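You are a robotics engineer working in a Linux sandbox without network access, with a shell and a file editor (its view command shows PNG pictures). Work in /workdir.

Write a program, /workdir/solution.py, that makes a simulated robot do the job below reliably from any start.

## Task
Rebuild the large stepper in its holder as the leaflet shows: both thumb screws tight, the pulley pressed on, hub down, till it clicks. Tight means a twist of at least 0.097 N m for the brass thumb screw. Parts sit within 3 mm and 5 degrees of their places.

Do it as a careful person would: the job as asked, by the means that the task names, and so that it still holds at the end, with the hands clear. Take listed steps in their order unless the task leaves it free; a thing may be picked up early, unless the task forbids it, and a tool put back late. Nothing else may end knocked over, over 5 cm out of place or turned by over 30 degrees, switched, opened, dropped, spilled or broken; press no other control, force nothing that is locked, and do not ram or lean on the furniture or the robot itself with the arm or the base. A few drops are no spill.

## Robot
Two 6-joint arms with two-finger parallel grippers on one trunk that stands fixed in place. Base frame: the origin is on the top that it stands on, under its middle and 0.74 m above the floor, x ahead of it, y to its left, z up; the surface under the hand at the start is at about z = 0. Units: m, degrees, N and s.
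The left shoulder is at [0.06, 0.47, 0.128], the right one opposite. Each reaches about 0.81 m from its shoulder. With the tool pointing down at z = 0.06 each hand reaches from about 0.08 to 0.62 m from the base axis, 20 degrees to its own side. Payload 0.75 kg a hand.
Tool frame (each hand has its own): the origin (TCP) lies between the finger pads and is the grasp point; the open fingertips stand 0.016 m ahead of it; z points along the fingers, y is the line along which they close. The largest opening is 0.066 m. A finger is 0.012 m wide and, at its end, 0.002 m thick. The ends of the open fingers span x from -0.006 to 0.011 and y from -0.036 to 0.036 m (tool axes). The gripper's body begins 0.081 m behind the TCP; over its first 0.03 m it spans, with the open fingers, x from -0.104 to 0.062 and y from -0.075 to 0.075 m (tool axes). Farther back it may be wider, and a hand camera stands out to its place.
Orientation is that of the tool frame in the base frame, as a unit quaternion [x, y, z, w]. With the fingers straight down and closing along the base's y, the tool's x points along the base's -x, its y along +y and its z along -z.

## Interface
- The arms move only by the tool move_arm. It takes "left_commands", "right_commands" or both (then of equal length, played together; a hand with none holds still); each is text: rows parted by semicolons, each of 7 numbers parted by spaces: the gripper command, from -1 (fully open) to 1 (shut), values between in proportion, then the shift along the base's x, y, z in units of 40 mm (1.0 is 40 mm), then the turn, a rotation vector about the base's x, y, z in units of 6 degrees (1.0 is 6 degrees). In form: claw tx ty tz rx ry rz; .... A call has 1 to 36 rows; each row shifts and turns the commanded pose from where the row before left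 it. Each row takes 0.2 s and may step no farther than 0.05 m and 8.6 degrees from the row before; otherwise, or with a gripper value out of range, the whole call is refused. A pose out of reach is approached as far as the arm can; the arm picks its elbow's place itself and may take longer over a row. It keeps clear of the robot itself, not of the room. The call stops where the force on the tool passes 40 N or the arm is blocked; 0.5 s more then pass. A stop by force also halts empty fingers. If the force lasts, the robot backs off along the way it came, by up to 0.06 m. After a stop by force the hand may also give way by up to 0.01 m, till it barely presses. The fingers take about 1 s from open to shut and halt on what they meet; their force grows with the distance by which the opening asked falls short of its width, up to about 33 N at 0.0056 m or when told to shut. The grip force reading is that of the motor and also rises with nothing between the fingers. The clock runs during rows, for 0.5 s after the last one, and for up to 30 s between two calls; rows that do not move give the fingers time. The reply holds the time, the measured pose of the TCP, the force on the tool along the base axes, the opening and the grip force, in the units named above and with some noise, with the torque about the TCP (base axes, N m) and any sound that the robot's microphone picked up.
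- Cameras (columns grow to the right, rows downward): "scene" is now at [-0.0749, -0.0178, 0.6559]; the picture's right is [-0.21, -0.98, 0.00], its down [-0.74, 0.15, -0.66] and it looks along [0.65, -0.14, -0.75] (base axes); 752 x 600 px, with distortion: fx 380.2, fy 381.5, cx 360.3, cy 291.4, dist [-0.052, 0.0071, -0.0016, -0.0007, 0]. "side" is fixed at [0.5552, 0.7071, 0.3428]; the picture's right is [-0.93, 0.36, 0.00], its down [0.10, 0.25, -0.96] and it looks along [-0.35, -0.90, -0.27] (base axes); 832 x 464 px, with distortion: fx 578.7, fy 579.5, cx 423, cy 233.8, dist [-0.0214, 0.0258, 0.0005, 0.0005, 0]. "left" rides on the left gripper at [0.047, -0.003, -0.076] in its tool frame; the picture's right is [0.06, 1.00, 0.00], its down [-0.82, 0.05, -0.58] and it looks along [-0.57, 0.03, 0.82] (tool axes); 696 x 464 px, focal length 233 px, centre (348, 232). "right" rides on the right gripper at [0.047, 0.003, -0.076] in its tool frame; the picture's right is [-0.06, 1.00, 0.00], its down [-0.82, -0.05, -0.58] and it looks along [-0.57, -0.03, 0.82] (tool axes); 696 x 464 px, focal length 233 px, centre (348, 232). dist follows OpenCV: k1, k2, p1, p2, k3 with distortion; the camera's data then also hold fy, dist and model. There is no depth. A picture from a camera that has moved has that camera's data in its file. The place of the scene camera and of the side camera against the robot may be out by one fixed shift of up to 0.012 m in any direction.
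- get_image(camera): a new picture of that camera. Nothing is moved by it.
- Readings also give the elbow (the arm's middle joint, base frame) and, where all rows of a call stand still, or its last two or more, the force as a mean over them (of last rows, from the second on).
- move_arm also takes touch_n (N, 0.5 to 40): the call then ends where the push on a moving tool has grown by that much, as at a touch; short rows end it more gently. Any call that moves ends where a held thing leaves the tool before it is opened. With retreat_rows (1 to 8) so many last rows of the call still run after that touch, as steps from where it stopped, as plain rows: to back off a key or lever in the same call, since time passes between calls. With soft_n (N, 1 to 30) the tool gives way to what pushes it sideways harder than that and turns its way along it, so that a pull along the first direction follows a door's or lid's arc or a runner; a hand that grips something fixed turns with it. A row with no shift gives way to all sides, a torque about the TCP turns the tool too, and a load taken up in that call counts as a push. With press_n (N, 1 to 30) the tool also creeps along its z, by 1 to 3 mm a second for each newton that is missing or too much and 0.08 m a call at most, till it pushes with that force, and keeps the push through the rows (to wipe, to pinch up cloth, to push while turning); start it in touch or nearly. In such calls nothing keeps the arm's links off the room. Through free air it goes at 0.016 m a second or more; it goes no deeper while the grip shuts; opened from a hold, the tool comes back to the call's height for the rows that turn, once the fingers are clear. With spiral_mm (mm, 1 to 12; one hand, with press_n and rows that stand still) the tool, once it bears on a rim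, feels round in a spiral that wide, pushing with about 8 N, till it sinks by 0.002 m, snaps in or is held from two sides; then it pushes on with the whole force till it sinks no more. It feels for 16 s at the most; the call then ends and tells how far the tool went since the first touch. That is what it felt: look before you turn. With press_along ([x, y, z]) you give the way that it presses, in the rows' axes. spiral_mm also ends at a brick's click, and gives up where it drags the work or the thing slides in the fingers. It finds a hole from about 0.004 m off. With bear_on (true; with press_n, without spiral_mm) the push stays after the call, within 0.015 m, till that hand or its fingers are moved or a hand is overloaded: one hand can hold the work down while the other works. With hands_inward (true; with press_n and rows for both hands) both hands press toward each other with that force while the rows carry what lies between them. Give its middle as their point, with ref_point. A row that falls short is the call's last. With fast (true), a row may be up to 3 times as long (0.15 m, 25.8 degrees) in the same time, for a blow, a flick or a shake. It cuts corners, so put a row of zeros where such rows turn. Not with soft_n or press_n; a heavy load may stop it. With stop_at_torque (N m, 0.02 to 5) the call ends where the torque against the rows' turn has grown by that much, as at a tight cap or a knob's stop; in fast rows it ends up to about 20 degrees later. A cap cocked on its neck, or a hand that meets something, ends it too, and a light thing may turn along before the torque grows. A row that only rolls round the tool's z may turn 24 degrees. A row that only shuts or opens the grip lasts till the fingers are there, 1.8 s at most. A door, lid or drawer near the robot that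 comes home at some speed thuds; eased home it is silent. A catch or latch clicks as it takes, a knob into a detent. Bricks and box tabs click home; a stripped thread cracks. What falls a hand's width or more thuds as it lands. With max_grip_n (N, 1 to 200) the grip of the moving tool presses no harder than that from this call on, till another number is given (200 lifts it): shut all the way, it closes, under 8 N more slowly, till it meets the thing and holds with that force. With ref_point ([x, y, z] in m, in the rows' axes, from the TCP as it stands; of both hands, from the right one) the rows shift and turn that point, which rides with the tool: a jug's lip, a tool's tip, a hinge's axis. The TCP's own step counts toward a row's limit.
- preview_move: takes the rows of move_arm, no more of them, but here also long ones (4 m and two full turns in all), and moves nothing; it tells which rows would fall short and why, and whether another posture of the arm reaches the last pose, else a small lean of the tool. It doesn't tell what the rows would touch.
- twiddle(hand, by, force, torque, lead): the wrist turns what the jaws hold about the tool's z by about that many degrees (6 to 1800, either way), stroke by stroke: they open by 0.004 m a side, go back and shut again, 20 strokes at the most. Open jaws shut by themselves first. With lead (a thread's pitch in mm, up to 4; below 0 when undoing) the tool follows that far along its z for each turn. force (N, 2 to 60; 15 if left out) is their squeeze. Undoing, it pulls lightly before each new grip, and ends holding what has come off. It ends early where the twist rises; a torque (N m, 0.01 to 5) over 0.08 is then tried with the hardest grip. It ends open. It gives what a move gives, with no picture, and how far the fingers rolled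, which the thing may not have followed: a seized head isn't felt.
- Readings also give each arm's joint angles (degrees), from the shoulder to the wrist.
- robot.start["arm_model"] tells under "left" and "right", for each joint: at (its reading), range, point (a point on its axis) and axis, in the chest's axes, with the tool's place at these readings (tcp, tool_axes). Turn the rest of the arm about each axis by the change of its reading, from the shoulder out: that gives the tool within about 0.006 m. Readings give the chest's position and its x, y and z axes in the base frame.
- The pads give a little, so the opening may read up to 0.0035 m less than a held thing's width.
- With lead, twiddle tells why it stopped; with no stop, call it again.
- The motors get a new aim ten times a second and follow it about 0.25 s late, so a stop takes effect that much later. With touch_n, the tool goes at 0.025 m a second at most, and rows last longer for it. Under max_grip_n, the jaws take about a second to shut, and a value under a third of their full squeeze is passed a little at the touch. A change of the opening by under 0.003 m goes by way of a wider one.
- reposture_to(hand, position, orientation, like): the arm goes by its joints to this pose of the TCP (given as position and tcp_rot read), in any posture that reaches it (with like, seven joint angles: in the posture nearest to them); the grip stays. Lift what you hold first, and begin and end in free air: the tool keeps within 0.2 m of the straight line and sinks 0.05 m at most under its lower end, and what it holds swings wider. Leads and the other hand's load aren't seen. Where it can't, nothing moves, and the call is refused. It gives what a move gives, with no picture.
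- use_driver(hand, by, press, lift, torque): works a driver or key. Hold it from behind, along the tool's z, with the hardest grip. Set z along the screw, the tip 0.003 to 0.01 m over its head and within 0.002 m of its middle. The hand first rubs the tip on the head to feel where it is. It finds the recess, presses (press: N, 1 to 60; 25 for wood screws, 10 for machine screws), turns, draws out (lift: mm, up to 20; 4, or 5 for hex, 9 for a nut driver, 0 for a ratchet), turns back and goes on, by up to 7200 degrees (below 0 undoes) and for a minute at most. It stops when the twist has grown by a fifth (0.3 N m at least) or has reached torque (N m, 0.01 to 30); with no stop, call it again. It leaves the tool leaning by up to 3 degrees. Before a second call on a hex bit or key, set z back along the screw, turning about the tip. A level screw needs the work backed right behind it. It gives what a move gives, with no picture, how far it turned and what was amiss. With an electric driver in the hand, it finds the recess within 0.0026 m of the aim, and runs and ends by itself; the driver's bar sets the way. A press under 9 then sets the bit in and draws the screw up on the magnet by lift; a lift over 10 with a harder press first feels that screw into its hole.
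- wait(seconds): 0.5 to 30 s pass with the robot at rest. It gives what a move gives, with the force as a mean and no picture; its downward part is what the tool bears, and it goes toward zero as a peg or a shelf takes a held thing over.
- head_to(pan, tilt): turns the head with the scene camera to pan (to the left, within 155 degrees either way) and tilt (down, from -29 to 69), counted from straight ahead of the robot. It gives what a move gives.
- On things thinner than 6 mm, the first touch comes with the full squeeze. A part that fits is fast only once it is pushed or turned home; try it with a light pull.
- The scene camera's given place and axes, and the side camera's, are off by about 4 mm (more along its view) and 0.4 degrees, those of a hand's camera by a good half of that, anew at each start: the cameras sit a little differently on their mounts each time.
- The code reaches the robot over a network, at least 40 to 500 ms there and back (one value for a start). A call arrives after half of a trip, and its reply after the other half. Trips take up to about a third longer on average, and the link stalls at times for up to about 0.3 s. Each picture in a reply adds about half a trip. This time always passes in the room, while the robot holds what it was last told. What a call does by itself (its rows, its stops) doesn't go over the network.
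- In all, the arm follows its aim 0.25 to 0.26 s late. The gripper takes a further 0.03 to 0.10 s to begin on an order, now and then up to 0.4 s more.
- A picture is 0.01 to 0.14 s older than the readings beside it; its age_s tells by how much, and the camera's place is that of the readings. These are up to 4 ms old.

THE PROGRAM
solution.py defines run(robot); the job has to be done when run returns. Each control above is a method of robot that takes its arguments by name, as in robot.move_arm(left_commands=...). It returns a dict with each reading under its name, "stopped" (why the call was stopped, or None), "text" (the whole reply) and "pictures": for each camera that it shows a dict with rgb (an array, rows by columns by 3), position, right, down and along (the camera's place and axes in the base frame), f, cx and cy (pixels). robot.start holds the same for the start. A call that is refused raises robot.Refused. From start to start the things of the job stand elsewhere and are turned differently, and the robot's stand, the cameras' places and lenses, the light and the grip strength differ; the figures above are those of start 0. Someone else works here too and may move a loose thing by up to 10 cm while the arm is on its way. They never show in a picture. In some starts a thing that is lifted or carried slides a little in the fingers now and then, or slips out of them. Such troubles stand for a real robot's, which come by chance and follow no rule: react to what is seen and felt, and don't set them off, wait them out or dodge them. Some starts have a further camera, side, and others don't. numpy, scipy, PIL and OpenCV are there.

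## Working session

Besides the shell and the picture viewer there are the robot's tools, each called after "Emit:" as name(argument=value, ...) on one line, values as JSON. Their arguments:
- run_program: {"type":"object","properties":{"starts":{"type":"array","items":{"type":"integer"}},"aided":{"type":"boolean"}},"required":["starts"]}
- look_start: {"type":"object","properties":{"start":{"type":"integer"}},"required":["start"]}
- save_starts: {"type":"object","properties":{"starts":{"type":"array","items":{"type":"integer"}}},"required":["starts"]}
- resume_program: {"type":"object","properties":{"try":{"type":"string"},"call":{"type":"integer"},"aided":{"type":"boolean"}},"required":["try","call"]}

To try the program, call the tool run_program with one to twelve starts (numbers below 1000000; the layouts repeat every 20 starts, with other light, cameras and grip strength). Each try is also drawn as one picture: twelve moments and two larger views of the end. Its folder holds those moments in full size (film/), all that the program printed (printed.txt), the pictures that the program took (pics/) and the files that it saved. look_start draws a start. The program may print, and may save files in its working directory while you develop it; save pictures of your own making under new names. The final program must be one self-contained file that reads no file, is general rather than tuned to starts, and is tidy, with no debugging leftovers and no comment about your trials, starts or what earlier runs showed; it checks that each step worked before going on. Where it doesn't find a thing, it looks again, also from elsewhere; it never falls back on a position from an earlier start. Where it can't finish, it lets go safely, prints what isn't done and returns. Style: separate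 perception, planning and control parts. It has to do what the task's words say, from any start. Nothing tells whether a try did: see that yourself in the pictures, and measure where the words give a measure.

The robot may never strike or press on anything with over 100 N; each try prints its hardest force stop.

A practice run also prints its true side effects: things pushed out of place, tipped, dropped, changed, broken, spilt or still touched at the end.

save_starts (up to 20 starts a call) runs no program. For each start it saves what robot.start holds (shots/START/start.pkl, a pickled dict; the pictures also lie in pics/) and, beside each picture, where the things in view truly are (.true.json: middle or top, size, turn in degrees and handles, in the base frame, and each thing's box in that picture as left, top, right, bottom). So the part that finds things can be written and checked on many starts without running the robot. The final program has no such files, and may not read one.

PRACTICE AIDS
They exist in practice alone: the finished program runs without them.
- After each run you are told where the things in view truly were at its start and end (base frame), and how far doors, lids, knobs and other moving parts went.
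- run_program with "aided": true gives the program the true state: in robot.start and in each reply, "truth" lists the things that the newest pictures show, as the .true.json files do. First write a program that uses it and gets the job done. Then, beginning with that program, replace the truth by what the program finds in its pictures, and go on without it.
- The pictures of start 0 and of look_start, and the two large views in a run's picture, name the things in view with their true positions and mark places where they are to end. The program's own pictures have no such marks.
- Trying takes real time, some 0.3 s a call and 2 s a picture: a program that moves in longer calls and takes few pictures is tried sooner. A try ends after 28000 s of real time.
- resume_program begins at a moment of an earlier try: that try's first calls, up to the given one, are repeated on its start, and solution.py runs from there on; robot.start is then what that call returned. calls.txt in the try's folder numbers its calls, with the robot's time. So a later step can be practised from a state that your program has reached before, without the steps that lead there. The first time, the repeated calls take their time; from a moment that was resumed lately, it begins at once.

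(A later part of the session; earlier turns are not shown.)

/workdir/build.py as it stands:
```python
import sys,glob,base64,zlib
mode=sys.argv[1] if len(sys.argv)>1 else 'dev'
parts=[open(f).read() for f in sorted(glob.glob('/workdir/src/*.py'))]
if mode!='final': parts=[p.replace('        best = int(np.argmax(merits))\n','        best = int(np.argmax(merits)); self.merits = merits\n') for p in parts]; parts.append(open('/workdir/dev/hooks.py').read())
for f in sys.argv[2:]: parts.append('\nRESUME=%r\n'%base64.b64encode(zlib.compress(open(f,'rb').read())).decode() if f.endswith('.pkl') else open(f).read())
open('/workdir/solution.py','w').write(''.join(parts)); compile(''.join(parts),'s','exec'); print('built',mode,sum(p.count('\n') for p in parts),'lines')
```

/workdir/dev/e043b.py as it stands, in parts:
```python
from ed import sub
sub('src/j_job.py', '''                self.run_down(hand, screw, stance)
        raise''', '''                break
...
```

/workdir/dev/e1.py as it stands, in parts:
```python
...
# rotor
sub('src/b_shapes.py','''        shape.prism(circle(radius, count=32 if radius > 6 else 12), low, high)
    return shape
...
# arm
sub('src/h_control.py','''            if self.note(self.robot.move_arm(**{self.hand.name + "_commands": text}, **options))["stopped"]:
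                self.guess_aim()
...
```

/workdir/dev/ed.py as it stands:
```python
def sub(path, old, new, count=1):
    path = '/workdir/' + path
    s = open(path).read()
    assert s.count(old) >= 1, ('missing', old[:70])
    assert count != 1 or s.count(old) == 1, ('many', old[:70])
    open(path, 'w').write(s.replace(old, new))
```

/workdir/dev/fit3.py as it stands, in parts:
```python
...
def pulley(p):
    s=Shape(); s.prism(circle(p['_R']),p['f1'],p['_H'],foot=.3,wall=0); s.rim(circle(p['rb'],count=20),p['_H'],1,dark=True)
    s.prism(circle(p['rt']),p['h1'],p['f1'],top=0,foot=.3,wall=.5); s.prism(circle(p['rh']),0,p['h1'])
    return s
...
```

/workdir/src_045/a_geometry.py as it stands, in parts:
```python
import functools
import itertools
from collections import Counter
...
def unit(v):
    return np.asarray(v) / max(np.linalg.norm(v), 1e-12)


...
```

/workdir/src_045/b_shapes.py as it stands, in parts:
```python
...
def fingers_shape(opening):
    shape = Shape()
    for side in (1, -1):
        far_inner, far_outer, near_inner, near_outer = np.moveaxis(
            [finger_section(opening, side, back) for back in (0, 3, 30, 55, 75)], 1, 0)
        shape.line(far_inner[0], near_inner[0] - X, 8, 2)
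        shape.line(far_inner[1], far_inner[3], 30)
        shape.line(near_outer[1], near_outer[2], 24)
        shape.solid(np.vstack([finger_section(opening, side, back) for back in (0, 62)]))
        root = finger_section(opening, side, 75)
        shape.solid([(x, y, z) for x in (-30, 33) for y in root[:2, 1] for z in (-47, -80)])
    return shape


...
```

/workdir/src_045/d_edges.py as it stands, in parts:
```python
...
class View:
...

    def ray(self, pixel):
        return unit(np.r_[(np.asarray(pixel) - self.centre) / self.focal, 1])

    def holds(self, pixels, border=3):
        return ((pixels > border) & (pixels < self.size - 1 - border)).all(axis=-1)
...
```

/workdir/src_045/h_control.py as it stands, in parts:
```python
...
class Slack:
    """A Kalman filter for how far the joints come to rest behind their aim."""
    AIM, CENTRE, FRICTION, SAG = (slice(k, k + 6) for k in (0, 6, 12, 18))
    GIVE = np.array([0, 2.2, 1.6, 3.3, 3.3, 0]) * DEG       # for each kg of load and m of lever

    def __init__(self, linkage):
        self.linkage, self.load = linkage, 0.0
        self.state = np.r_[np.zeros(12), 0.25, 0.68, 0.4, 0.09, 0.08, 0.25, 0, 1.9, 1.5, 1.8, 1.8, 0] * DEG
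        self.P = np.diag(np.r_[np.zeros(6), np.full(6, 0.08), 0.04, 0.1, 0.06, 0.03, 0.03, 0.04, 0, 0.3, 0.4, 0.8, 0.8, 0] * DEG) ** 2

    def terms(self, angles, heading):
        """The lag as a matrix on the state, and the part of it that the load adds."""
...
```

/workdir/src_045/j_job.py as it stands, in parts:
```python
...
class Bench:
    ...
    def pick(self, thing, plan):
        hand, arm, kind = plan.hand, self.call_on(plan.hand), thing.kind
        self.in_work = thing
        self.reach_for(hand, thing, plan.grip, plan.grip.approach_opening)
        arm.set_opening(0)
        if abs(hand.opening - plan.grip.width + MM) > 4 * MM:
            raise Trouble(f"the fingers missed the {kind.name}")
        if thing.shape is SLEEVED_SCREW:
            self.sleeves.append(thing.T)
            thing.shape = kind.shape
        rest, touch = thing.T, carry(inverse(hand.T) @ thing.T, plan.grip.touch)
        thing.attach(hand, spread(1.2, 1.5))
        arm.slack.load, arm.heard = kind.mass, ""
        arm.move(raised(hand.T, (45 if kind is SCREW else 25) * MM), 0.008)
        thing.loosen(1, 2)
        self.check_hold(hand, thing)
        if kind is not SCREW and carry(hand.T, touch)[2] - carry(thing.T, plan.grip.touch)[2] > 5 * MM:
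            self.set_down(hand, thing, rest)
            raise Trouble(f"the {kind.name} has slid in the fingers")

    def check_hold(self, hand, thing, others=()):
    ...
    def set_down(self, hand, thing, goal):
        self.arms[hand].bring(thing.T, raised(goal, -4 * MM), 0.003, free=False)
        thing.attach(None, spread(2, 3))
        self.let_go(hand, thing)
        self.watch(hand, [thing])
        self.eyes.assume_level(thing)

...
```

```bash
cd /workdir/dev; cat > e046.py <<'EOF'
from ed import sub
sub('src/d_edges.py', '''    def ray(self, pixel):
        return unit(np.r_[(np.asarray(pixel) - self.centre) / self.focal, 1])

''', '')
sub('src/b_shapes.py', 'far_inner, far_outer, near_inner', 'far_inner, _, near_inner')
sub('src/h_control.py', '''    AIM, CENTRE, FRICTION, SAG = (slice(k, k + 6) for k in (0, 6, 12, 18))
''', '''    AIM, CENTRE = slice(0, 6), slice(6, 12)                 # of the state; each joint's friction and sag follow
''')
sub('src/a_geometry.py', '''import functools
''', '''"""Rebuilds the large stepper in its holder: rear cap, stator, rotor, front cap, both thumb screws tight, pulley.

Perception fits the parts' shapes to the pictures and keeps them, with the arms' errors, in one Kalman filter.
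Planning chooses hands, grips and ways. Control moves the soft arms. The job ties these together and checks each step.
"""
import functools
''')
EOF
python e046.py; cd ..; python build.py final && cp solution.py final_046.py && rm -rf src_046 && cp -r src src_046; diff final_045.py solution.py; grep -c "\.ray(" solution.py; python -c "import solution; print(solution.run)"; rm -rf __pycache__
```

```text
built final 2481 lines
0a1,5
> """Rebuilds the large stepper in its holder: rear cap, stator, rotor, front cap, both thumb screws tight, pulley.
> 
> Perception fits the parts' shapes to the pictures and keeps them, with the arms' errors, in one Kalman filter.
> Planning chooses hands, grips and ways. Control moves the soft arms. The job ties these together and checks each step.
> """
338c343
<         far_inner, far_outer, near_inner, near_outer = np.moveaxis(
---
>         far_inner, _, near_inner, near_outer = np.moveaxis(
499,501d503
<     def ray(self, pixel):
<         return unit(np.r_[(np.asarray(pixel) - self.centre) / self.focal, 1])
< 
1686c1688
<     AIM, CENTRE, FRICTION, SAG = (slice(k, k + 6) for k in (0, 6, 12, 18))
---
>     AIM, CENTRE = slice(0, 6), slice(6, 12)                 # of the state; each joint's friction and sag follow
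0
<function run at 0x7f92d147c9a0>
```

Emit:
run_program(starts=[864,865,866,867,868,869,870,871,872,873,874,875])

```text
start 864: the program ran to its end; ended at 700 s after 558 calls; force stops 0; side effects: none; picture: runs/046_start864/film.png
truly, at the start (base frame, m): motor holder middle [0.377, 0.051, 0.009], turned -95.0 degrees; rear end cap middle [0.267, 0.093, 0.009], turned -175.0 degrees; wound stator middle [0.436, 0.324, 0.028], turned -47.0 degrees; toothed rotor middle [0.305, 0.242, 0.052], turned -176.0 degrees; front end cap middle [0.305, -0.093, 0.019], turned -66.0 degrees; brass thumb screw middle [0.444, -0.202, 0.049], turned -100.0 degrees; brass thumb screw middle [0.385, -0.191, 0.049], turned -100.0 degrees; blue belt pulley middle [0.24, -0.019, 0.009], turned -149.0 degrees; large stepper parts board middle [0.39, -0.139, 0.022], turned -100.0 degrees; large stepper parts board middle [0.353, 0.239, 0.005], turned -94.0 degrees; large stepper leaflet middle [0.625, 0.025, 0.133], turned -90.0 degrees
truly, at the end (base frame, m): motor holder middle [0.377, 0.051, 0.009], turned -95.0 degrees; rear end cap middle [0.374, 0.051, 0.021], turned -96.0 degrees; wound stator middle [0.377, 0.051, 0.048], turned -95.0 degrees; toothed rotor middle [0.377, 0.051, 0.064], turned 161.0 degrees; front end cap middle [0.377, 0.051, 0.076], turned -95.0 degrees; brass thumb screw middle [0.358, 0.075, 0.061], turned -162.0 degrees; brass thumb screw middle [0.396, 0.027, 0.061], turned -104.0 degrees; blue belt pulley middle [0.377, 0.051, 0.097], turned -124.0 degrees; large stepper parts board middle [0.353, 0.239, 0.005], turned -94.0 degrees; large stepper parts board middle [0.389, -0.14, 0.022], turned -101.0 degrees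; orange t-shirt middle [0.353, 0.593, 0.048], its own corners (two of the hem, then the upper outer ends) [[0.447, 0.601, 0.008], [0.342, 0.573, 0.006], [0.433, 0.722, 0.016], [0.422, 0.533, 0.005]], the middle of its top edge [0.242, 0.625, 0.009], 12% lying open; white laundry basket middle [0.455, 0.615, 0.043], turned -90.0 degrees; large stepper leaflet middle [0.625, 0.025, 0.133], turned -90.0 degrees

start 865: the program ran to its end; ended at 685 s after 471 calls; force stops 0; side effects: none; picture: runs/046_start865/film.png
truly, at the start (base frame, m): motor holder middle [0.406, -0.058, 0.009], turned -94.0 degrees; rear end cap middle [0.242, 0.056, 0.016], turned 125.0 degrees; wound stator middle [0.381, 0.207, 0.029], turned 118.0 degrees; toothed rotor middle [0.177, -0.025, 0.043], turned 122.0 degrees; front end cap middle [0.168, -0.209, 0.01], turned -136.0 degrees; brass thumb screw middle [0.437, -0.292, 0.049], turned -87.0 degrees; brass thumb screw middle [0.377, -0.295, 0.049], turned -87.0 degrees; blue belt pulley middle [0.312, -0.267, 0.018], turned 72.0 degrees; large stepper parts board middle [0.353, 0.131, 0.005], turned -86.0 degrees; large stepper parts board middle [0.37, -0.244, 0.022], turned -87.0 degrees; large stepper leaflet middle [0.625, -0.019, 0.133], turned -90.0 degrees; orange t-shirt middle [0.353, 0.492, 0.048], its own corners (two of the hem, then the upper outer ends) [[0.447, 0.501, 0.008], [0.343, 0.473, 0.006], [0.434, 0.621, 0.016], [0.422, 0.433, 0.005]], the middle of its top edge [0.243, 0.525, 0.009], 12% lying open
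truly, at the end (base frame, m): motor holder middle [0.406, -0.058, 0.009], turned -94.0 degrees; rear end cap middle [0.402, -0.058, 0.021], turned -94.0 degrees; wound stator middle [0.406, -0.058, 0.048], turned -94.0 degrees; toothed rotor middle [0.406, -0.058, 0.064], turned 98.0 degrees; front end cap middle [0.406, -0.058, 0.076], turned -95.0 degrees; brass thumb screw middle [0.426, -0.081, 0.061], turned -105.0 degrees; brass thumb screw middle [0.386, -0.035, 0.061], turned -121.0 degrees; blue belt pulley middle [0.406, -0.058, 0.097], turned 83.0 degrees; large stepper parts board middle [0.37, -0.244, 0.022], turned -87.0 degrees; orange t-shirt middle [0.353, 0.492, 0.048], its own corners (two of the hem, then the upper outer ends) [[0.447, 0.501, 0.008], [0.343, 0.473, 0.006], [0.434, 0.621, 0.016], [0.422, 0.433, 0.005]], the middle of its top edge [0.243, 0.525, 0.009], 12% lying open; large stepper parts board middle [0.353, 0.131, 0.005], turned -86.0 degrees; white laundry basket middle [0.455, 0.515, 0.043], turned -90.0 degrees; green t-shirt middle [0.561, 0.521, 0.05], its own corners (two of the hem, then the upper outer ends) [[0.463, 0.564, 0.006], [0.495, 0.545, 0.005], [0.464, 0.481, 0.034], [0.465, 0.496, 0.008]], the middle of its top edge [0.62, 0.5, 0.082], 13% lying open; large stepper leaflet middle [0.625, -0.019, 0.133], turned -90.0 degrees

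start 866: the program ran to its end; ended at 828 s after 474 calls; force stops 0; side effects: none; picture: runs/046_start866/film.png
truly, at the start (base frame, m): motor holder middle [0.419, -0.038, 0.009], turned -4.0 degrees; rear end cap middle [0.267, 0.201, 0.018], turned -117.0 degrees; wound stator middle [0.435, 0.147, 0.029], turned 107.0 degrees; toothed rotor middle [0.223, -0.025, 0.043], turned -42.0 degrees; front end cap middle [0.154, -0.244, 0.01], turned 123.0 degrees; brass thumb screw middle [0.425, -0.306, 0.049], turned -91.0 degrees; brass thumb screw middle [0.365, -0.305, 0.049], turned -91.0 degrees; blue belt pulley middle [0.231, -0.288, 0.009], turned -71.0 degrees; large stepper parts board middle [0.361, -0.253, 0.022], turned -91.0 degrees; large stepper parts board middle [0.338, 0.144, 0.005], turned -90.0 degrees; large stepper leaflet middle [0.612, -0.103, 0.133], turned -89.0 degrees
truly, at the end (base frame, m): motor holder middle [0.419, -0.038, 0.009], turned -4.0 degrees; rear end cap middle [0.419, -0.042, 0.021], turned -5.0 degrees; wound stator middle [0.42, -0.038, 0.048], turned -5.0 degrees; toothed rotor middle [0.42, -0.038, 0.064], turned -47.0 degrees; front end cap middle [0.419, -0.038, 0.076], turned 175.0 degrees; brass thumb screw middle [0.443, -0.019, 0.061], turned -87.0 degrees; brass thumb screw middle [0.396, -0.058, 0.061], turned -133.0 degrees; blue belt pulley middle [0.42, -0.038, 0.097], turned -1.0 degrees; large stepper parts board middle [0.36, -0.254, 0.022], turned -91.0 degrees; orange t-shirt middle [0.353, 0.493, 0.048], its own corners (two of the hem, then the upper outer ends) [[0.447, 0.501, 0.008], [0.342, 0.473, 0.006], [0.433, 0.622, 0.016], [0.422, 0.433, 0.005]],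 the middle of its top edge [0.242, 0.525, 0.009], 12% lying open; large stepper parts board middle [0.338, 0.144, 0.005], turned -90.0 degrees; white laundry basket middle [0.455, 0.515, 0.043], turned -90.0 degrees; large stepper leaflet middle [0.612, -0.103, 0.133], turned -89.0 degrees; green t-shirt middle [0.561, 0.521, 0.05], its own corners (two of the hem, then the upper outer ends) [[0.463, 0.564, 0.006], [0.495, 0.546, 0.005], [0.464, 0.481, 0.034], [0.465, 0.496, 0.008]], the middle of its top edge [0.62, 0.5, 0.082], 13% lying open

start 867: the program ran to its end; ended at 663 s after 497 calls; force stops 0; side effects: none; picture: runs/046_start867/film.png
truly, at the start (base frame, m): motor holder middle [0.44, 0.049, 0.009], turned 79.0 degrees; rear end cap middle [0.268, 0.235, 0.018], turned 133.0 degrees; wound stator middle [0.46, 0.206, 0.027], turned -34.0 degrees; toothed rotor middle [0.261, 0.085, 0.043], turned 3.0 degrees; front end cap middle [0.205, -0.136, 0.01], turned 99.0 degrees; brass thumb screw middle [0.444, -0.215, 0.049], turned -94.0 degrees; brass thumb screw middle [0.384, -0.21, 0.049], turned -94.0 degrees; blue belt pulley middle [0.238, -0.208, 0.009], turned 123.0 degrees; large stepper parts board middle [0.349, 0.241, 0.005], turned -99.0 degrees; large stepper parts board middle [0.383, -0.158, 0.022], turned -94.0 degrees; large stepper leaflet middle [0.623, 0.033, 0.133], turned -91.0 degrees
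truly, at the end (base frame, m): motor holder middle [0.44, 0.049, 0.009], turned 79.0 degrees; rear end cap middle [0.444, 0.048, 0.021], turned 79.0 degrees; wound stator middle [0.441, 0.049, 0.048], turned -101.0 degrees; toothed rotor middle [0.441, 0.049, 0.064], turned 2.0 degrees; front end cap middle [0.441, 0.049, 0.076], turned 79.0 degrees; brass thumb screw middle [0.457, 0.024, 0.061], turned -81.0 degrees; brass thumb screw middle [0.424, 0.074, 0.061], turned -86.0 degrees; blue belt pulley middle [0.441, 0.049, 0.097], turned 171.0 degrees; large stepper parts board middle [0.349, 0.241, 0.005], turned -99.0 degrees; large stepper parts board middle [0.383, -0.159, 0.022], turned -95.0 degrees; orange t-shirt middle [0.353, 0.592, 0.048], its own corners (two of the hem, then the upper outer ends) [[0.447, 0.601, 0.008], [0.343, 0.573, 0.006], [0.434, 0.721, 0.016], [0.422, 0.533, 0.005]], the middle of its top edge [0.243, 0.625, 0.009], 12% lying open; white laundry basket middle [0.455, 0.615, 0.043], turned -90.0 degrees; large stepper leaflet middle [0.623, 0.033, 0.133], turned -91.0 degrees; green t-shirt middle [0.561, 0.621, 0.05], its own corners (two of the hem, then the upper outer ends) [[0.463, 0.664, 0.006], [0.495, 0.645, 0.005], [0.464, 0.581, 0.034], [0.465, 0.596, 0.008]], the middle of its top edge [0.62, 0.6, 0.082], 13% lying open

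start 868: the program ran to its end; ended at 662 s after 482 calls; force stops 0; side effects: none; picture: runs/046_start868/film.png
truly, at the start (base frame, m): motor holder middle [0.392, 0.042, 0.009], turned -86.0 degrees; rear end cap middle [0.228, 0.01, 0.009], turned -179.0 degrees; wound stator middle [0.422, 0.256, 0.029], turned -114.0 degrees; toothed rotor middle [0.324, -0.257, 0.043], turned 86.0 degrees; front end cap middle [0.473, -0.285, 0.01], turned 56.0 degrees; brass thumb screw middle [0.42, -0.182, 0.049], turned -90.0 degrees; brass thumb screw middle [0.36, -0.182, 0.049], turned -90.0 degrees; blue belt pulley middle [0.449, -0.099, 0.018], turned -133.0 degrees; large stepper parts board middle [0.34, 0.225, 0.005], turned -82.0 degrees; large stepper parts board middle [0.355, -0.13, 0.022], turned -90.0 degrees; large stepper leaflet middle [0.619, 0.091, 0.133], turned -94.0 degrees
truly, at the end (base frame, m): motor holder middle [0.392, 0.042, 0.009], turned -86.0 degrees; rear end cap middle [0.389, 0.042, 0.021], turned -87.0 degrees; wound stator middle [0.392, 0.042, 0.048], turned -87.0 degrees; toothed rotor middle [0.392, 0.042, 0.064], turned 59.0 degrees; front end cap middle [0.392, 0.042, 0.076], turned -87.0 degrees; brass thumb screw middle [0.415, 0.022, 0.061], turned -102.0 degrees; brass thumb screw middle [0.369, 0.062, 0.061], turned -155.0 degrees; blue belt pulley middle [0.392, 0.042, 0.097], turned -117.0 degrees; large stepper parts board middle [0.34, 0.225, 0.005], turned -82.0 degrees; large stepper parts board middle [0.363, -0.13, 0.022], turned -91.0 degrees; orange t-shirt middle [0.353, 0.592, 0.048], its own corners (two of the hem, then the upper outer ends) [[0.447, 0.601, 0.008],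 [0.343, 0.573, 0.006], [0.434, 0.721, 0.016], [0.422, 0.533, 0.005]], the middle of its top edge [0.243, 0.625, 0.009], 12% lying open; large stepper leaflet middle [0.619, 0.091, 0.133], turned -94.0 degrees; white laundry basket middle [0.455, 0.615, 0.043], turned -90.0 degrees; green t-shirt middle [0.561, 0.621, 0.05], its own corners (two of the hem, then the upper outer ends) [[0.463, 0.664, 0.006], [0.495, 0.645, 0.005], [0.464, 0.581, 0.034], [0.465, 0.596, 0.008]], the middle of its top edge [0.62, 0.6, 0.082], 13% lying open

start 869: the program ran to its end; ended at 616 s after 470 calls; force stops 0; side effects: none; picture: runs/046_start869/film.png
truly, at the start (base frame, m): motor holder middle [0.36, 0.046, 0.009], turned 23.0 degrees; rear end cap middle [0.4, 0.325, 0.018], turned -174.0 degrees; wound stator middle [0.209, 0.09, 0.02], turned -95.0 degrees; toothed rotor middle [0.236, -0.153, 0.043], turned -173.0 degrees; front end cap middle [0.463, -0.304, 0.01], turned -126.0 degrees; brass thumb screw middle [0.42, -0.182, 0.049], turned -90.0 degrees; brass thumb screw middle [0.36, -0.182, 0.049], turned -90.0 degrees; blue belt pulley middle [0.275, 0.175, 0.018], turned -177.0 degrees; large stepper parts board middle [0.355, -0.13, 0.022], turned -90.0 degrees; large stepper leaflet middle [0.579, 0.071, 0.133], turned -91.0 degrees; large stepper parts board middle [0.341, 0.256, 0.005], turned -82.0 degrees
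truly, at the end (base frame, m): motor holder middle [0.36, 0.046, 0.009], turned 23.0 degrees; rear end cap middle [0.361, 0.043, 0.021], turned 22.0 degrees; wound stator middle [0.36, 0.046, 0.048], turned -159.0 degrees; toothed rotor middle [0.36, 0.046, 0.064], turned -134.0 degrees; front end cap middle [0.36, 0.046, 0.076], turned -159.0 degrees; brass thumb screw middle [0.348, 0.018, 0.061], turned -170.0 degrees; brass thumb screw middle [0.372, 0.074, 0.061], turned -66.0 degrees; blue belt pulley middle [0.36, 0.046, 0.097], turned 161.0 degrees; large stepper parts board middle [0.341, 0.256, 0.005], turned -82.0 degrees; large stepper parts board middle [0.354, -0.131, 0.022], turned -90.0 degrees; orange t-shirt middle [0.353, 0.592, 0.048], its own corners (two of the hem, then the upper outer ends) [[0.447, 0.601, 0.008], [0.343, 0.573, 0.006], [0.434, 0.721, 0.016], [0.422, 0.533, 0.005]], the middle of its top edge [0.243, 0.625, 0.009], 12% lying open; large stepper leaflet middle [0.579, 0.071, 0.133], turned -91.0 degrees; white laundry basket middle [0.455, 0.615, 0.043], turned -90.0 degrees

start 870: the program ran to its end; ended at 718 s after 549 calls; force stops 0; side effects: none; picture: runs/046_start870/film.png
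truly, at the start (base frame, m): motor holder middle [0.269, 0.03, 0.009], turned 2.0 degrees; rear end cap middle [0.2, 0.195, 0.009], turned -149.0 degrees; wound stator middle [0.434, 0.326, 0.029], turned 154.0 degrees; toothed rotor middle [0.179, -0.156, 0.016], turned -90.0 degrees; front end cap middle [0.468, 0.064, 0.01], turned 84.0 degrees; brass thumb screw middle [0.42, -0.183, 0.049], turned -87.0 degrees; brass thumb screw middle [0.36, -0.187, 0.049], turned -87.0 degrees; blue belt pulley middle [0.383, -0.278, 0.009], turned -173.0 degrees; large stepper parts board middle [0.352, -0.135, 0.022], turned -87.0 degrees; large stepper parts board middle [0.351, 0.256, 0.005], turned -79.0 degrees; large stepper leaflet middle [0.627, 0.048, 0.133], turned -88.0 degrees; orange t-shirt middle [0.353, 0.592, 0.048], its own corners (two of the hem, then the upper outer ends) [[0.447, 0.601, 0.008], [0.343, 0.573, 0.006], [0.434, 0.721, 0.016], [0.422, 0.533, 0.005]], the middle of its top edge [0.243, 0.625, 0.009], 12% lying open
truly, at the end (base frame, m): motor holder middle [0.269, 0.03, 0.009], turned 2.0 degrees; rear end cap middle [0.269, 0.026, 0.021], turned 1.0 degrees; wound stator middle [0.269, 0.029, 0.048], turned -180.0 degrees; toothed rotor middle [0.269, 0.03, 0.064], turned -10.0 degrees; front end cap middle [0.269, 0.03, 0.076], turned 1.0 degrees; brass thumb screw middle [0.248, 0.008, 0.061], turned -121.0 degrees; brass thumb screw middle [0.29, 0.051, 0.061], turned 172.0 degrees; blue belt pulley middle [0.269, 0.03, 0.097], turned -128.0 degrees; large stepper parts board middle [0.351, 0.256, 0.005], turned -79.0 degrees; large stepper parts board middle [0.352, -0.135, 0.022], turned -87.0 degrees; orange t-shirt middle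 [0.353, 0.592, 0.048], its own corners (two of the hem, then the upper outer ends) [[0.447, 0.601, 0.008], [0.343, 0.573, 0.006], [0.434, 0.721, 0.016], [0.422, 0.533, 0.005]], the middle of its top edge [0.243, 0.625, 0.009], 12% lying open; white laundry basket middle [0.455, 0.615, 0.043], turned -90.0 degrees; large stepper leaflet middle [0.627, 0.048, 0.133], turned -88.0 degrees; green t-shirt middle [0.561, 0.621, 0.05], its own corners (two of the hem, then the upper outer ends) [[0.463, 0.664, 0.006], [0.495, 0.645, 0.005], [0.464, 0.581, 0.034], [0.465, 0.596, 0.008]], the middle of its top edge [0.62, 0.6, 0.082], 13% lying open

start 871: the program ran to its end; ended at 801 s after 519 calls; force stops 0; side effects: none; picture: runs/046_start871/film.png
truly, at the start (base frame, m): motor holder middle [0.36, -0.013, 0.009], turned -88.0 degrees; rear end cap middle [0.186, -0.052, 0.009], turned 84.0 degrees; wound stator middle [0.176, 0.044, 0.02], turned -149.0 degrees; toothed rotor middle [0.367, 0.058, 0.023], turned 21.0 degrees; front end cap middle [0.2, -0.225, 0.019], turned -102.0 degrees; brass thumb screw middle [0.354, -0.252, 0.049], turned -88.0 degrees; brass thumb screw middle [0.294, -0.253, 0.049], turned -88.0 degrees; blue belt pulley middle [0.42, -0.216, 0.009], turned -65.0 degrees; large stepper parts board middle [0.3, 0.183, 0.005], turned -90.0 degrees; large stepper leaflet middle [0.568, 0.028, 0.133], turned -87.0 degrees; large stepper parts board middle [0.287, -0.202, 0.022], turned -88.0 degrees
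truly, at the end (base frame, m): motor holder middle [0.36, -0.013, 0.009], turned -88.0 degrees; rear end cap middle [0.357, -0.013, 0.021], turned -89.0 degrees; wound stator middle [0.36, -0.013, 0.048], turned -90.0 degrees; toothed rotor middle [0.36, -0.013, 0.064], turned 26.0 degrees; front end cap middle [0.36, -0.013, 0.076], turned -90.0 degrees; brass thumb screw middle [0.338, 0.008, 0.061], turned -150.0 degrees; brass thumb screw middle [0.382, -0.034, 0.061], turned -126.0 degrees; blue belt pulley middle [0.36, -0.013, 0.097], turned -20.0 degrees; large stepper parts board middle [0.287, -0.202, 0.022], turned -88.0 degrees; large stepper parts board middle [0.3, 0.183, 0.005], turned -90.0 degrees; orange t-shirt middle [0.303, 0.542, 0.048], its own corners (two of the hem, then the upper outer ends) [[0.397, 0.551, 0.008], [0.293, 0.523, 0.006], [0.383, 0.671, 0.016], [0.372, 0.483, 0.005]], the middle of its top edge [0.193, 0.575, 0.008], 12% lying open; white laundry basket middle [0.405, 0.565, 0.043], turned -90.0 degrees; green t-shirt middle [0.511, 0.571, 0.05], its own corners (two of the hem, then the upper outer ends) [[0.413, 0.614, 0.006], [0.445, 0.595, 0.005], [0.414, 0.531, 0.034], [0.415, 0.546, 0.008]], the middle of its top edge [0.57, 0.55, 0.082], 13% lying open; large stepper leaflet middle [0.568, 0.028, 0.133], turned -87.0 degrees

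start 872: the program ran to its end; ended at 811 s after 553 calls; force stops 0; side effects: none; picture: runs/046_start872/film.png
truly, at the start (base frame, m): motor holder middle [0.373, 0.05, 0.009], turned -89.0 degrees; rear end cap middle [0.369, 0.179, 0.018], turned -96.0 degrees; wound stator middle [0.454, 0.26, 0.029], turned -100.0 degrees; toothed rotor middle [0.491, 0.06, 0.043], turned -116.0 degrees; front end cap middle [0.243, -0.195, 0.017], turned 35.0 degrees; brass thumb screw middle [0.419, -0.191, 0.049], turned -95.0 degrees; brass thumb screw middle [0.359, -0.186, 0.049], turned -95.0 degrees; blue belt pulley middle [0.273, 0.061, 0.009], turned 161.0 degrees; large stepper parts board middle [0.359, -0.134, 0.022], turned -95.0 degrees; large stepper parts board middle [0.403, 0.23, 0.005], turned -92.0 degrees; large stepper leaflet middle [0.63, 0.05, 0.133], turned -90.0 degrees
truly, at the end (base frame, m): motor holder middle [0.373, 0.05, 0.009], turned -89.0 degrees; rear end cap middle [0.37, 0.05, 0.021], turned -90.0 degrees; wound stator middle [0.374, 0.05, 0.048], turned -91.0 degrees; toothed rotor middle [0.373, 0.05, 0.064], turned -127.0 degrees; front end cap middle [0.374, 0.05, 0.076], turned 89.0 degrees; brass thumb screw middle [0.352, 0.072, 0.061], turned -166.0 degrees; brass thumb screw middle [0.395, 0.029, 0.061], turned -117.0 degrees; blue belt pulley middle [0.373, 0.05, 0.097], turned 135.0 degrees; large stepper parts board middle [0.403, 0.23, 0.005], turned -92.0 degrees; large stepper parts board middle [0.357, -0.134, 0.022], turned -95.0 degrees; orange t-shirt middle [0.353, 0.593, 0.048], its own corners (two of the hem, then the upper outer ends) [[0.447, 0.601, 0.008], [0.342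, 0.573, 0.006], [0.433, 0.722, 0.016], [0.422, 0.533, 0.005]], the middle of its top edge [0.242, 0.625, 0.009], 12% lying open; white laundry basket middle [0.455, 0.615, 0.043], turned -90.0 degrees; large stepper leaflet middle [0.63, 0.05, 0.133], turned -90.0 degrees
Trouble: the rotor has slid in the fingers
Trouble: the rotor isn't where it was seen
Trouble: the rotor isn't where it was seen
Trouble: the rotor has slid in the fingers

start 873: the program ran to its end; ended at 795 s after 542 calls; force stops 0; side effects: none; picture: runs/046_start873/film.png
truly, at the start (base frame, m): motor holder middle [0.308, 0.058, 0.009], turned -175.0 degrees; rear end cap middle [0.379, 0.172, 0.018], turned -105.0 degrees; wound stator middle [0.43, 0.308, 0.027], turned -6.0 degrees; toothed rotor middle [0.492, 0.213, 0.043], turned -121.0 degrees; front end cap middle [0.394, -0.274, 0.01], turned -42.0 degrees; brass thumb screw middle [0.42, -0.182, 0.049], turned -90.0 degrees; brass thumb screw middle [0.36, -0.182, 0.049], turned -90.0 degrees; blue belt pulley middle [0.141, 0.083, 0.009], turned 26.0 degrees; large stepper parts board middle [0.355, -0.13, 0.022], turned -90.0 degrees; large stepper parts board middle [0.337, 0.225, 0.005], turned -92.0 degrees; large stepper leaflet middle [0.63, 0.05, 0.133], turned -90.0 degrees
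truly, at the end (base frame, m): motor holder middle [0.24, 0.066, 0.009], turned -174.0 degrees; rear end cap middle [0.24, 0.07, 0.021], turned -175.0 degrees; wound stator middle [0.24, 0.067, 0.048], turned 5.0 degrees; toothed rotor middle [0.24, 0.066, 0.064], turned -116.0 degrees; front end cap middle [0.24, 0.066, 0.076], turned 5.0 degrees; brass thumb screw middle [0.26, 0.09, 0.061], turned -160.0 degrees; brass thumb screw middle [0.22, 0.043, 0.061], turned -120.0 degrees; blue belt pulley middle [0.24, 0.066, 0.097], turned -29.0 degrees; large stepper parts board middle [0.337, 0.225, 0.005], turned -92.0 degrees; large stepper parts board middle [0.354, -0.13, 0.022], turned -90.0 degrees; orange t-shirt middle [0.353, 0.593, 0.048], its own corners (two of the hem, then the upper outer ends) [[0.447, 0.601, 0.008], [0.342, 0.573, 0.006], [0.433, 0.722, 0.016], [0.422, 0.533, 0.005]], the middle of its top edge [0.242, 0.625, 0.009], 12% lying open; white laundry basket middle [0.455, 0.615, 0.043], turned -90.0 degrees; large stepper leaflet middle [0.63, 0.05, 0.133], turned -90.0 degrees
Trouble: the holder isn't where it was
Trouble: the holder isn't where it was seen

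start 874: the program ran to its end; ended at 828 s after 511 calls; force stops 0; side effects: none; picture: runs/046_start874/film.png
truly, at the start (base frame, m): motor holder middle [0.34, 0.045, 0.009], turned -94.0 degrees; rear end cap middle [0.225, 0.244, 0.018], turned -113.0 degrees; wound stator middle [0.376, 0.176, 0.029], turned -173.0 degrees; toothed rotor middle [0.369, -0.063, 0.052], turned -51.0 degrees; front end cap middle [0.141, 0.011, 0.01], turned -3.0 degrees; brass thumb screw middle [0.366, -0.18, 0.049], turned -85.0 degrees; brass thumb screw middle [0.306, -0.185, 0.049], turned -85.0 degrees; blue belt pulley middle [0.271, -0.219, 0.018], turned 132.0 degrees; large stepper parts board middle [0.318, 0.24, 0.005], turned -95.0 degrees; large stepper leaflet middle [0.577, 0.057, 0.133], turned -88.0 degrees; large stepper parts board middle [0.297, -0.134, 0.022], turned -85.0 degrees; orange t-shirt middle [0.303, 0.592, 0.048], its own corners (two of the hem, then the upper outer ends) [[0.397, 0.601, 0.008], [0.293, 0.573, 0.006], [0.384, 0.721, 0.016], [0.372, 0.533, 0.005]], the middle of its top edge [0.193, 0.625, 0.009], 12% lying open
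truly, at the end (base frame, m): motor holder middle [0.34, 0.046, 0.009], turned -94.0 degrees; rear end cap middle [0.336, 0.046, 0.021], turned -95.0 degrees; wound stator middle [0.34, 0.046, 0.048], turned 85.0 degrees; toothed rotor middle [0.34, 0.046, 0.064], turned -54.0 degrees; front end cap middle [0.34, 0.046, 0.076], turned 86.0 degrees; brass thumb screw middle [0.32, 0.069, 0.061], turned -99.0 degrees; brass thumb screw middle [0.359, 0.022, 0.061], turned -127.0 degrees; blue belt pulley middle [0.34, 0.046, 0.097], turned 132.0 degrees; large stepper parts board middle [0.318, 0.24, 0.005], turned -95.0 degrees; large stepper parts board middle [0.297, -0.133, 0.022], turned -85.0 degrees; orange t-shirt middle [0.303, 0.592, 0.048], its own corners (two of the hem, then the upper outer ends) [[0.397, 0.601, 0.008], [0.293, 0.573, 0.006], [0.384, 0.721, 0.016], [0.372, 0.533, 0.005]], the middle of its top edge [0.193, 0.625, 0.009], 12% lying open; large stepper leaflet middle [0.577, 0.057, 0.133], turned -88.0 degrees; white laundry basket middle [0.405, 0.615, 0.043], turned -90.0 degrees; green t-shirt middle [0.511, 0.621, 0.05], its own corners (two of the hem, then the upper outer ends) [[0.413, 0.664, 0.006], [0.445, 0.645, 0.005], [0.414, 0.581, 0.034], [0.415, 0.596, 0.008]], the middle of its top edge [0.57, 0.6, 0.082], 13% lying open
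Trouble: the front end cap isn't where it should be

start 875: the program ran to its end; ended at 650 s after 489 calls; force stops 0; side effects: none; picture: runs/046_start875/film.png
truly, at the start (base frame, m): motor holder middle [0.228, 0.035, 0.009], turned 12.0 degrees; rear end cap middle [0.351, 0.317, 0.017], turned 152.0 degrees; wound stator middle [0.383, 0.161, 0.029], turned -59.0 degrees; toothed rotor middle [0.244, -0.158, 0.052], turned 96.0 degrees; front end cap middle [0.409, 0.047, 0.01], turned 134.0 degrees; brass thumb screw middle [0.384, -0.187, 0.049], turned -78.0 degrees; brass thumb screw middle [0.326, -0.2, 0.049], turned -78.0 degrees; blue belt pulley middle [0.216, 0.137, 0.009], turned 163.0 degrees; large stepper parts board middle [0.313, 0.23, 0.005], turned -97.0 degrees; large stepper leaflet middle [0.58, 0.05, 0.133], turned -90.0 degrees; large stepper parts board middle [0.309, -0.151, 0.022], turned -78.0 degrees
truly, at the end (base frame, m): motor holder middle [0.228, 0.035, 0.009], turned 12.0 degrees; rear end cap middle [0.229, 0.032, 0.021], turned 11.0 degrees; wound stator middle [0.228, 0.035, 0.048], turned -168.0 degrees; toothed rotor middle [0.228, 0.035, 0.064], turned 107.0 degrees; front end cap middle [0.228, 0.035, 0.076], turned -168.0 degrees; brass thumb screw middle [0.211, 0.01, 0.061], turned -91.0 degrees; brass thumb screw middle [0.245, 0.06, 0.061], turned -140.0 degrees; blue belt pulley middle [0.228, 0.035, 0.097], turned 159.0 degrees; large stepper parts board middle [0.313, 0.23, 0.005], turned -97.0 degrees; large stepper parts board middle [0.309, -0.151, 0.022], turned -78.0 degrees; orange t-shirt middle [0.303, 0.592, 0.048], its own corners (two of the hem, then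 the upper outer ends) [[0.397, 0.601, 0.008], [0.293, 0.573, 0.006], [0.384, 0.721, 0.016], [0.372, 0.533, 0.005]], the middle of its top edge [0.193, 0.625, 0.009], 12% lying open; large stepper leaflet middle [0.58, 0.05, 0.133], turned -90.0 degrees; white laundry basket middle [0.405, 0.615, 0.043], turned -90.0 degrees; green t-shirt middle [0.511, 0.621, 0.05], its own corners (two of the hem, then the upper outer ends) [[0.413, 0.664, 0.006], [0.445, 0.645, 0.005], [0.414, 0.581, 0.034], [0.415, 0.596, 0.008]], the middle of its top edge [0.57, 0.6, 0.082], 13% lying open
```

```bash
cd /workdir; for s in 872 873 874; do echo "== $s: $(ls runs/046_start$s/pics | grep scene.png | tr '\n' ' ')"; done; python - <<'EOF'
import glob, cv2, numpy as np, os, json
fs=sorted(glob.glob('runs/046_start873/pics/*.png'))
sc=[f for f in fs if 'scene' in f]
n=int(os.path.basename(sc[2])[:3])
sel=[f for f in fs if 5<=int(os.path.basename(f)[:3])<=int(os.path.basename(sc[-1])[:3])]
print([os.path.basename(f) for f in sel])
sel=sel if len(sel)<=16 else sel[:1]+sel[-15:]
t=[]
for f in sel:
    im=cv2.imread(f)
    if 'scene' in f: im=im[60:420,100:640]
    im=cv2.resize(im,(420,280)); cv2.putText(im,os.path.basename(f),(5,20),0,0.7,(0,0,255),2); t.append(im)
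while len(t)%4: t.append(t[0]*0)
cv2.imwrite('v/h873.png',np.vstack([np.hstack(t[k:k+4]) for k in range(0,len(t),4)]))
EOF
```

```text
== 872: 000_scene.png 005_scene.png 100_scene.png 122_scene.png 138_scene.png 139_scene.png 141_scene.png 165_scene.png 
== 873: 000_scene.png 005_scene.png 034_scene.png 047_scene.png 
== 874: 000_scene.png 005_scene.png 137_scene.png 
['005_scene.png', '008_left.png', '010_left.png', '013_left.png', '015_left.png', '018_left.png', '020_left.png', '022_left.png', '026_left.png', '029_left.png', '034_scene.png', '037_left.png', '039_left.png', '042_left.png', '047_scene.png']
```

View /workdir/v/h873.png

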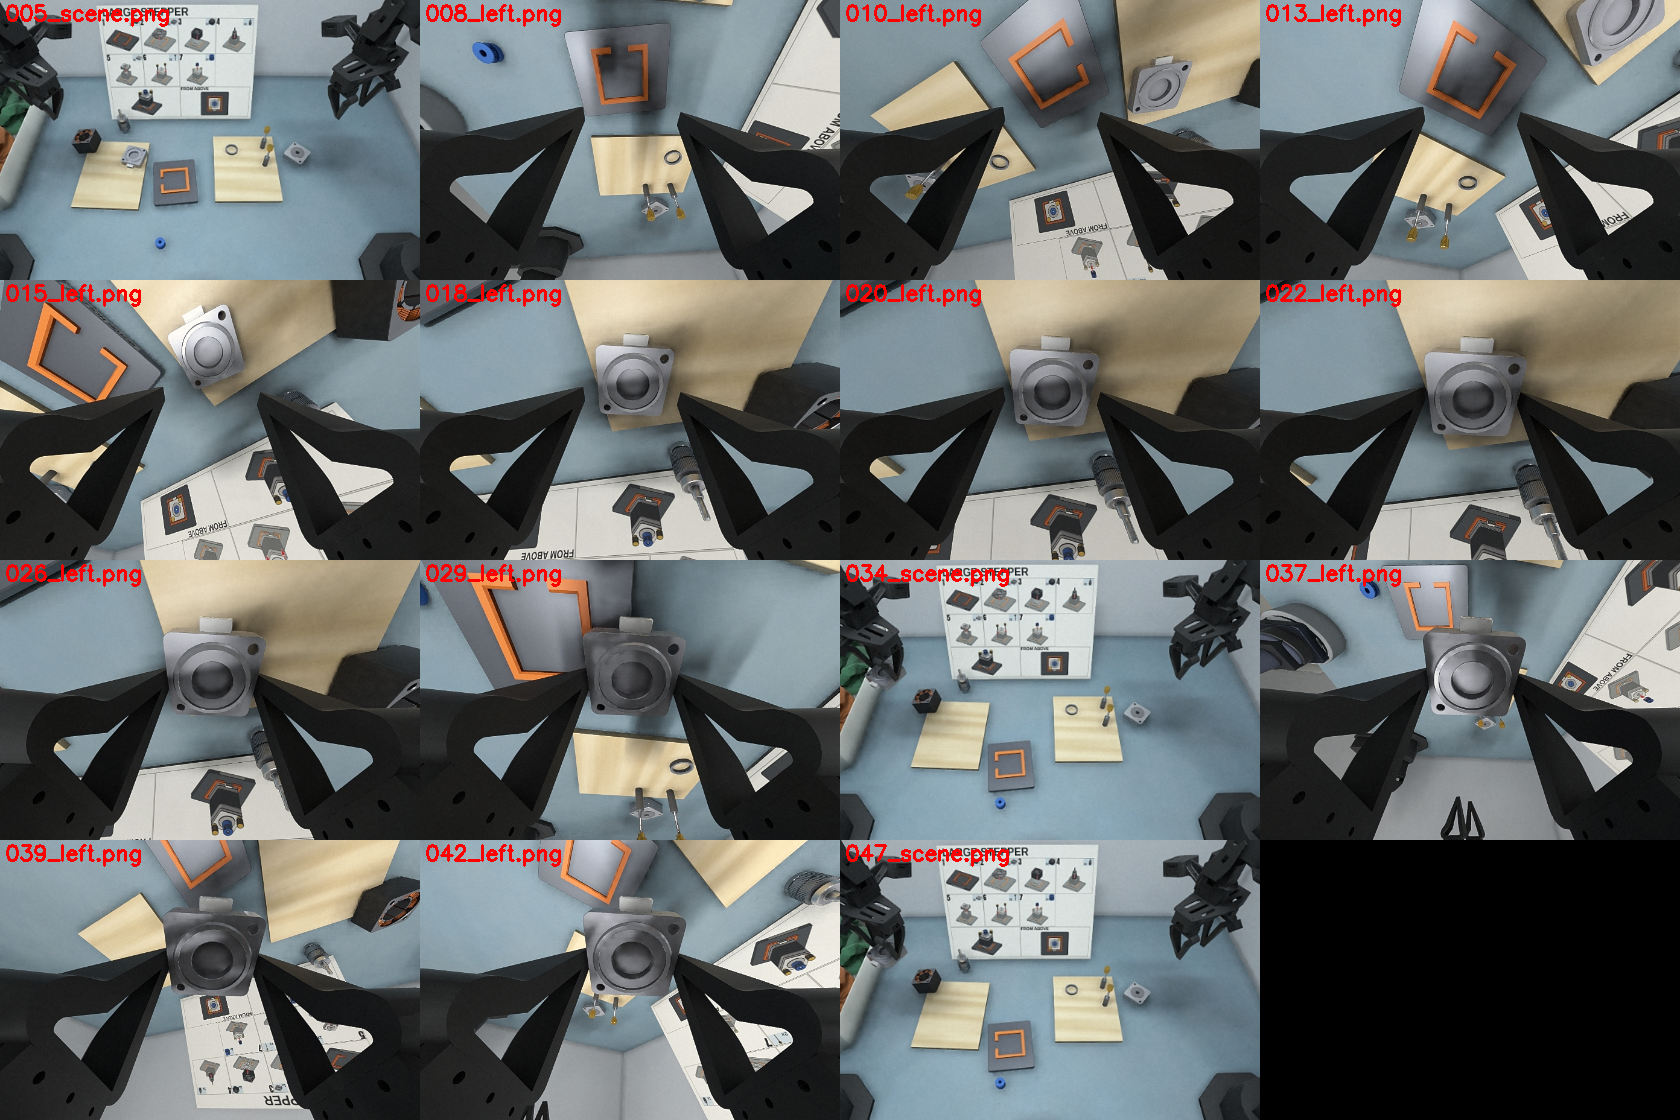

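```bash
cd /workdir; python - <<'EOF'
import glob, cv2, numpy as np, os
fs=sorted(glob.glob('runs/046_start872/pics/*.png'))
sel=[f for f in fs if 84<=int(os.path.basename(f)[:3])<=185]
print(len(sel))
sel=sel[:42]
t=[]
for f in sel:
    im=cv2.imread(f)
    if 'scene' in f: im=im[60:420,100:640]
    im=cv2.resize(im,(300,200)); cv2.putText(im,os.path.basename(f)[:-4],(5,16),0,0.55,(0,0,255),2); t.append(im)
while len(t)%6: t.append(t[0]*0)
cv2.imwrite('v/r872.png',np.vstack([np.hstack(t[k:k+6]) for k in range(0,len(t),6)]))
EOF
```

```text
37
```

View /workdir/v/r872.png

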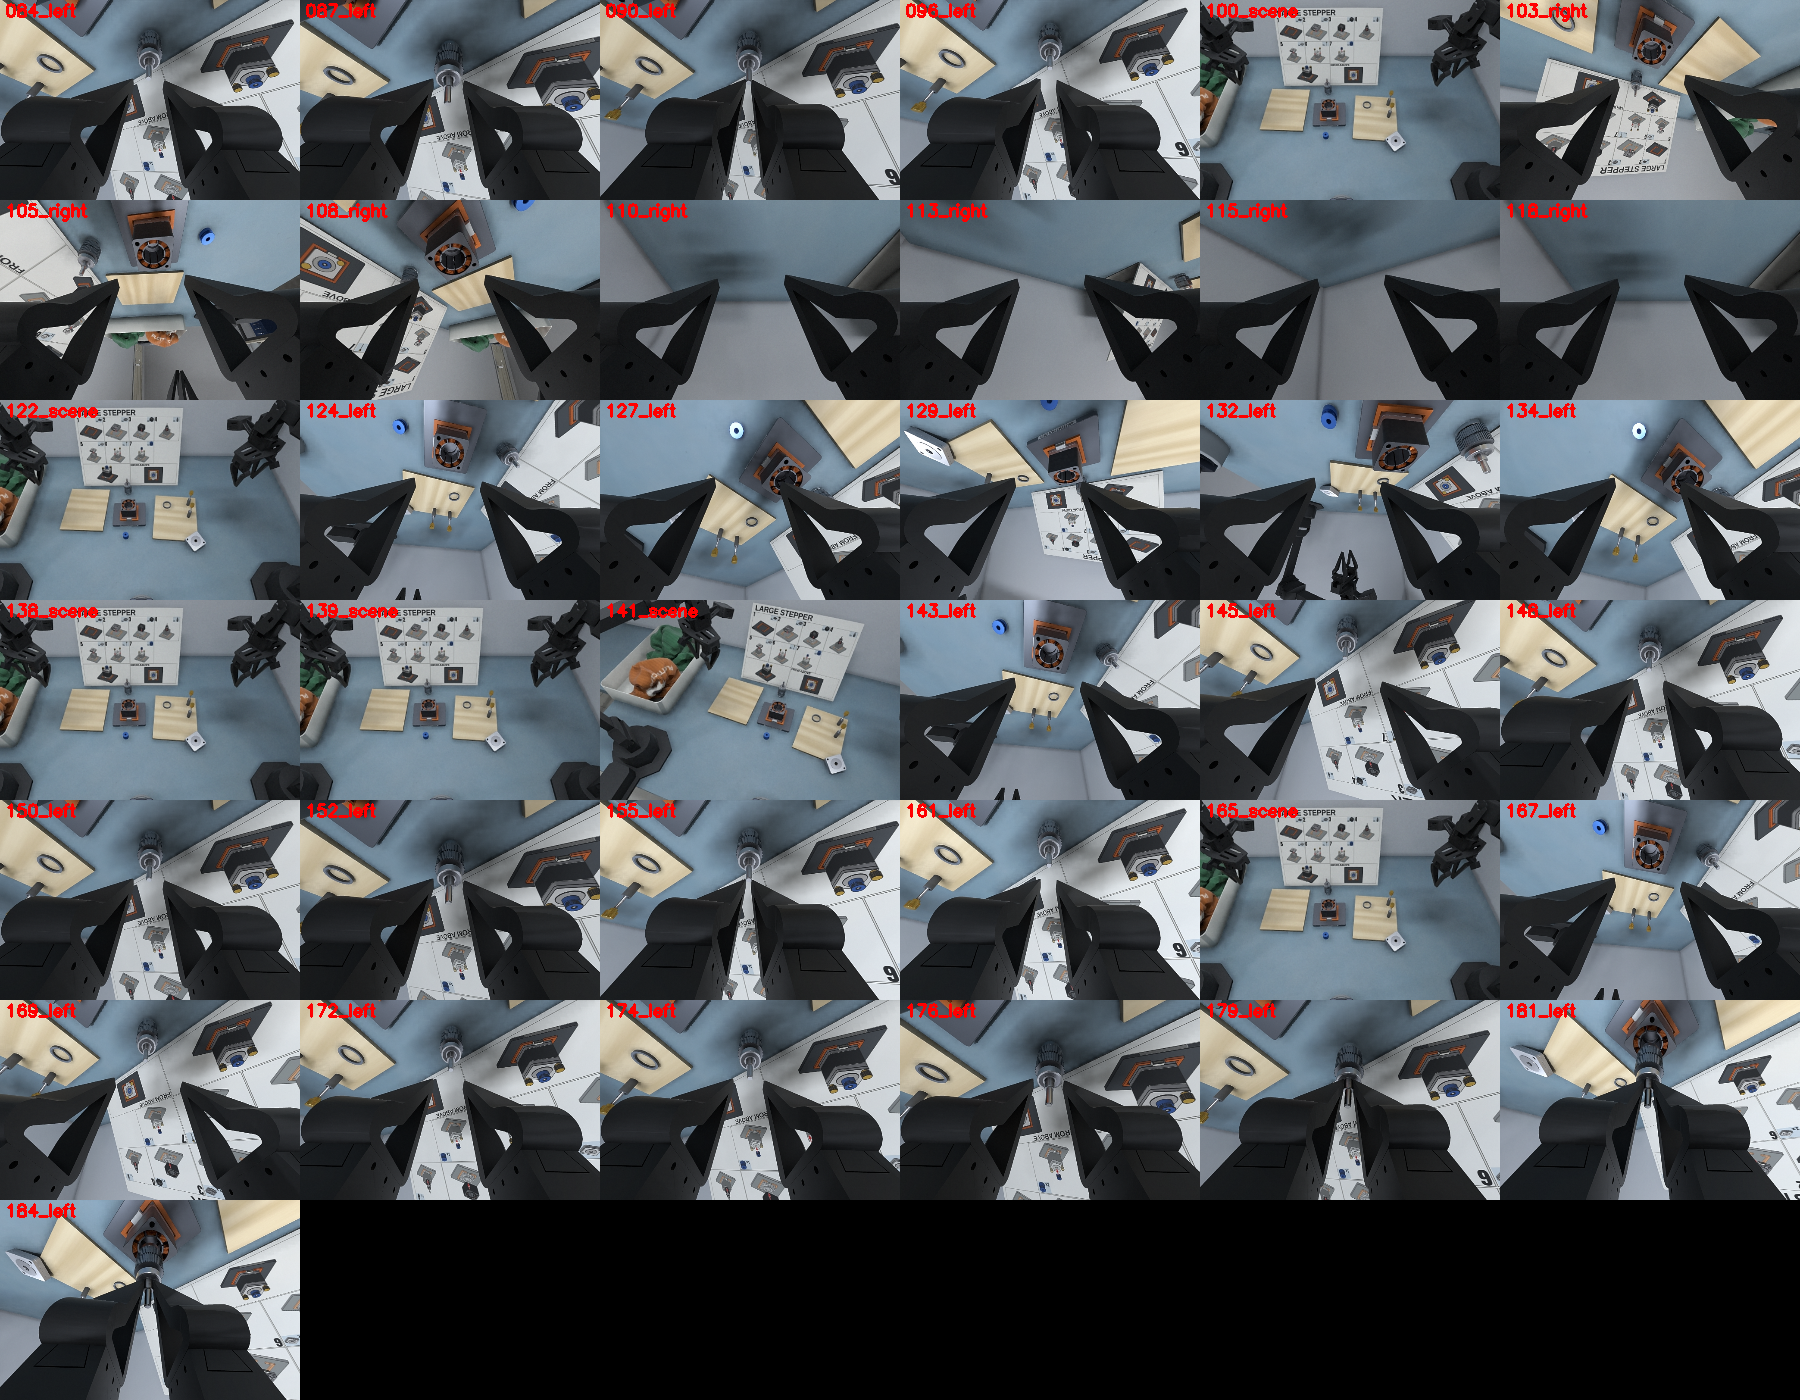

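```bash
cd /workdir/dev; cat > e047.py <<'EOF'
from ed import sub
sub('src/j_job.py', '''            self.set_down(hand, thing, rest)
''', '''            self.set_down(hand, thing, rest)
            self.in_work = None
''')
EOF
python e047.py; cd ..; python build.py final && cp solution.py final_047.py && rm -rf src_047 && cp -r src src_047; diff final_046.py solution.py
```

```text
built final 2482 lines
2068a2069
>             self.in_work = None
```

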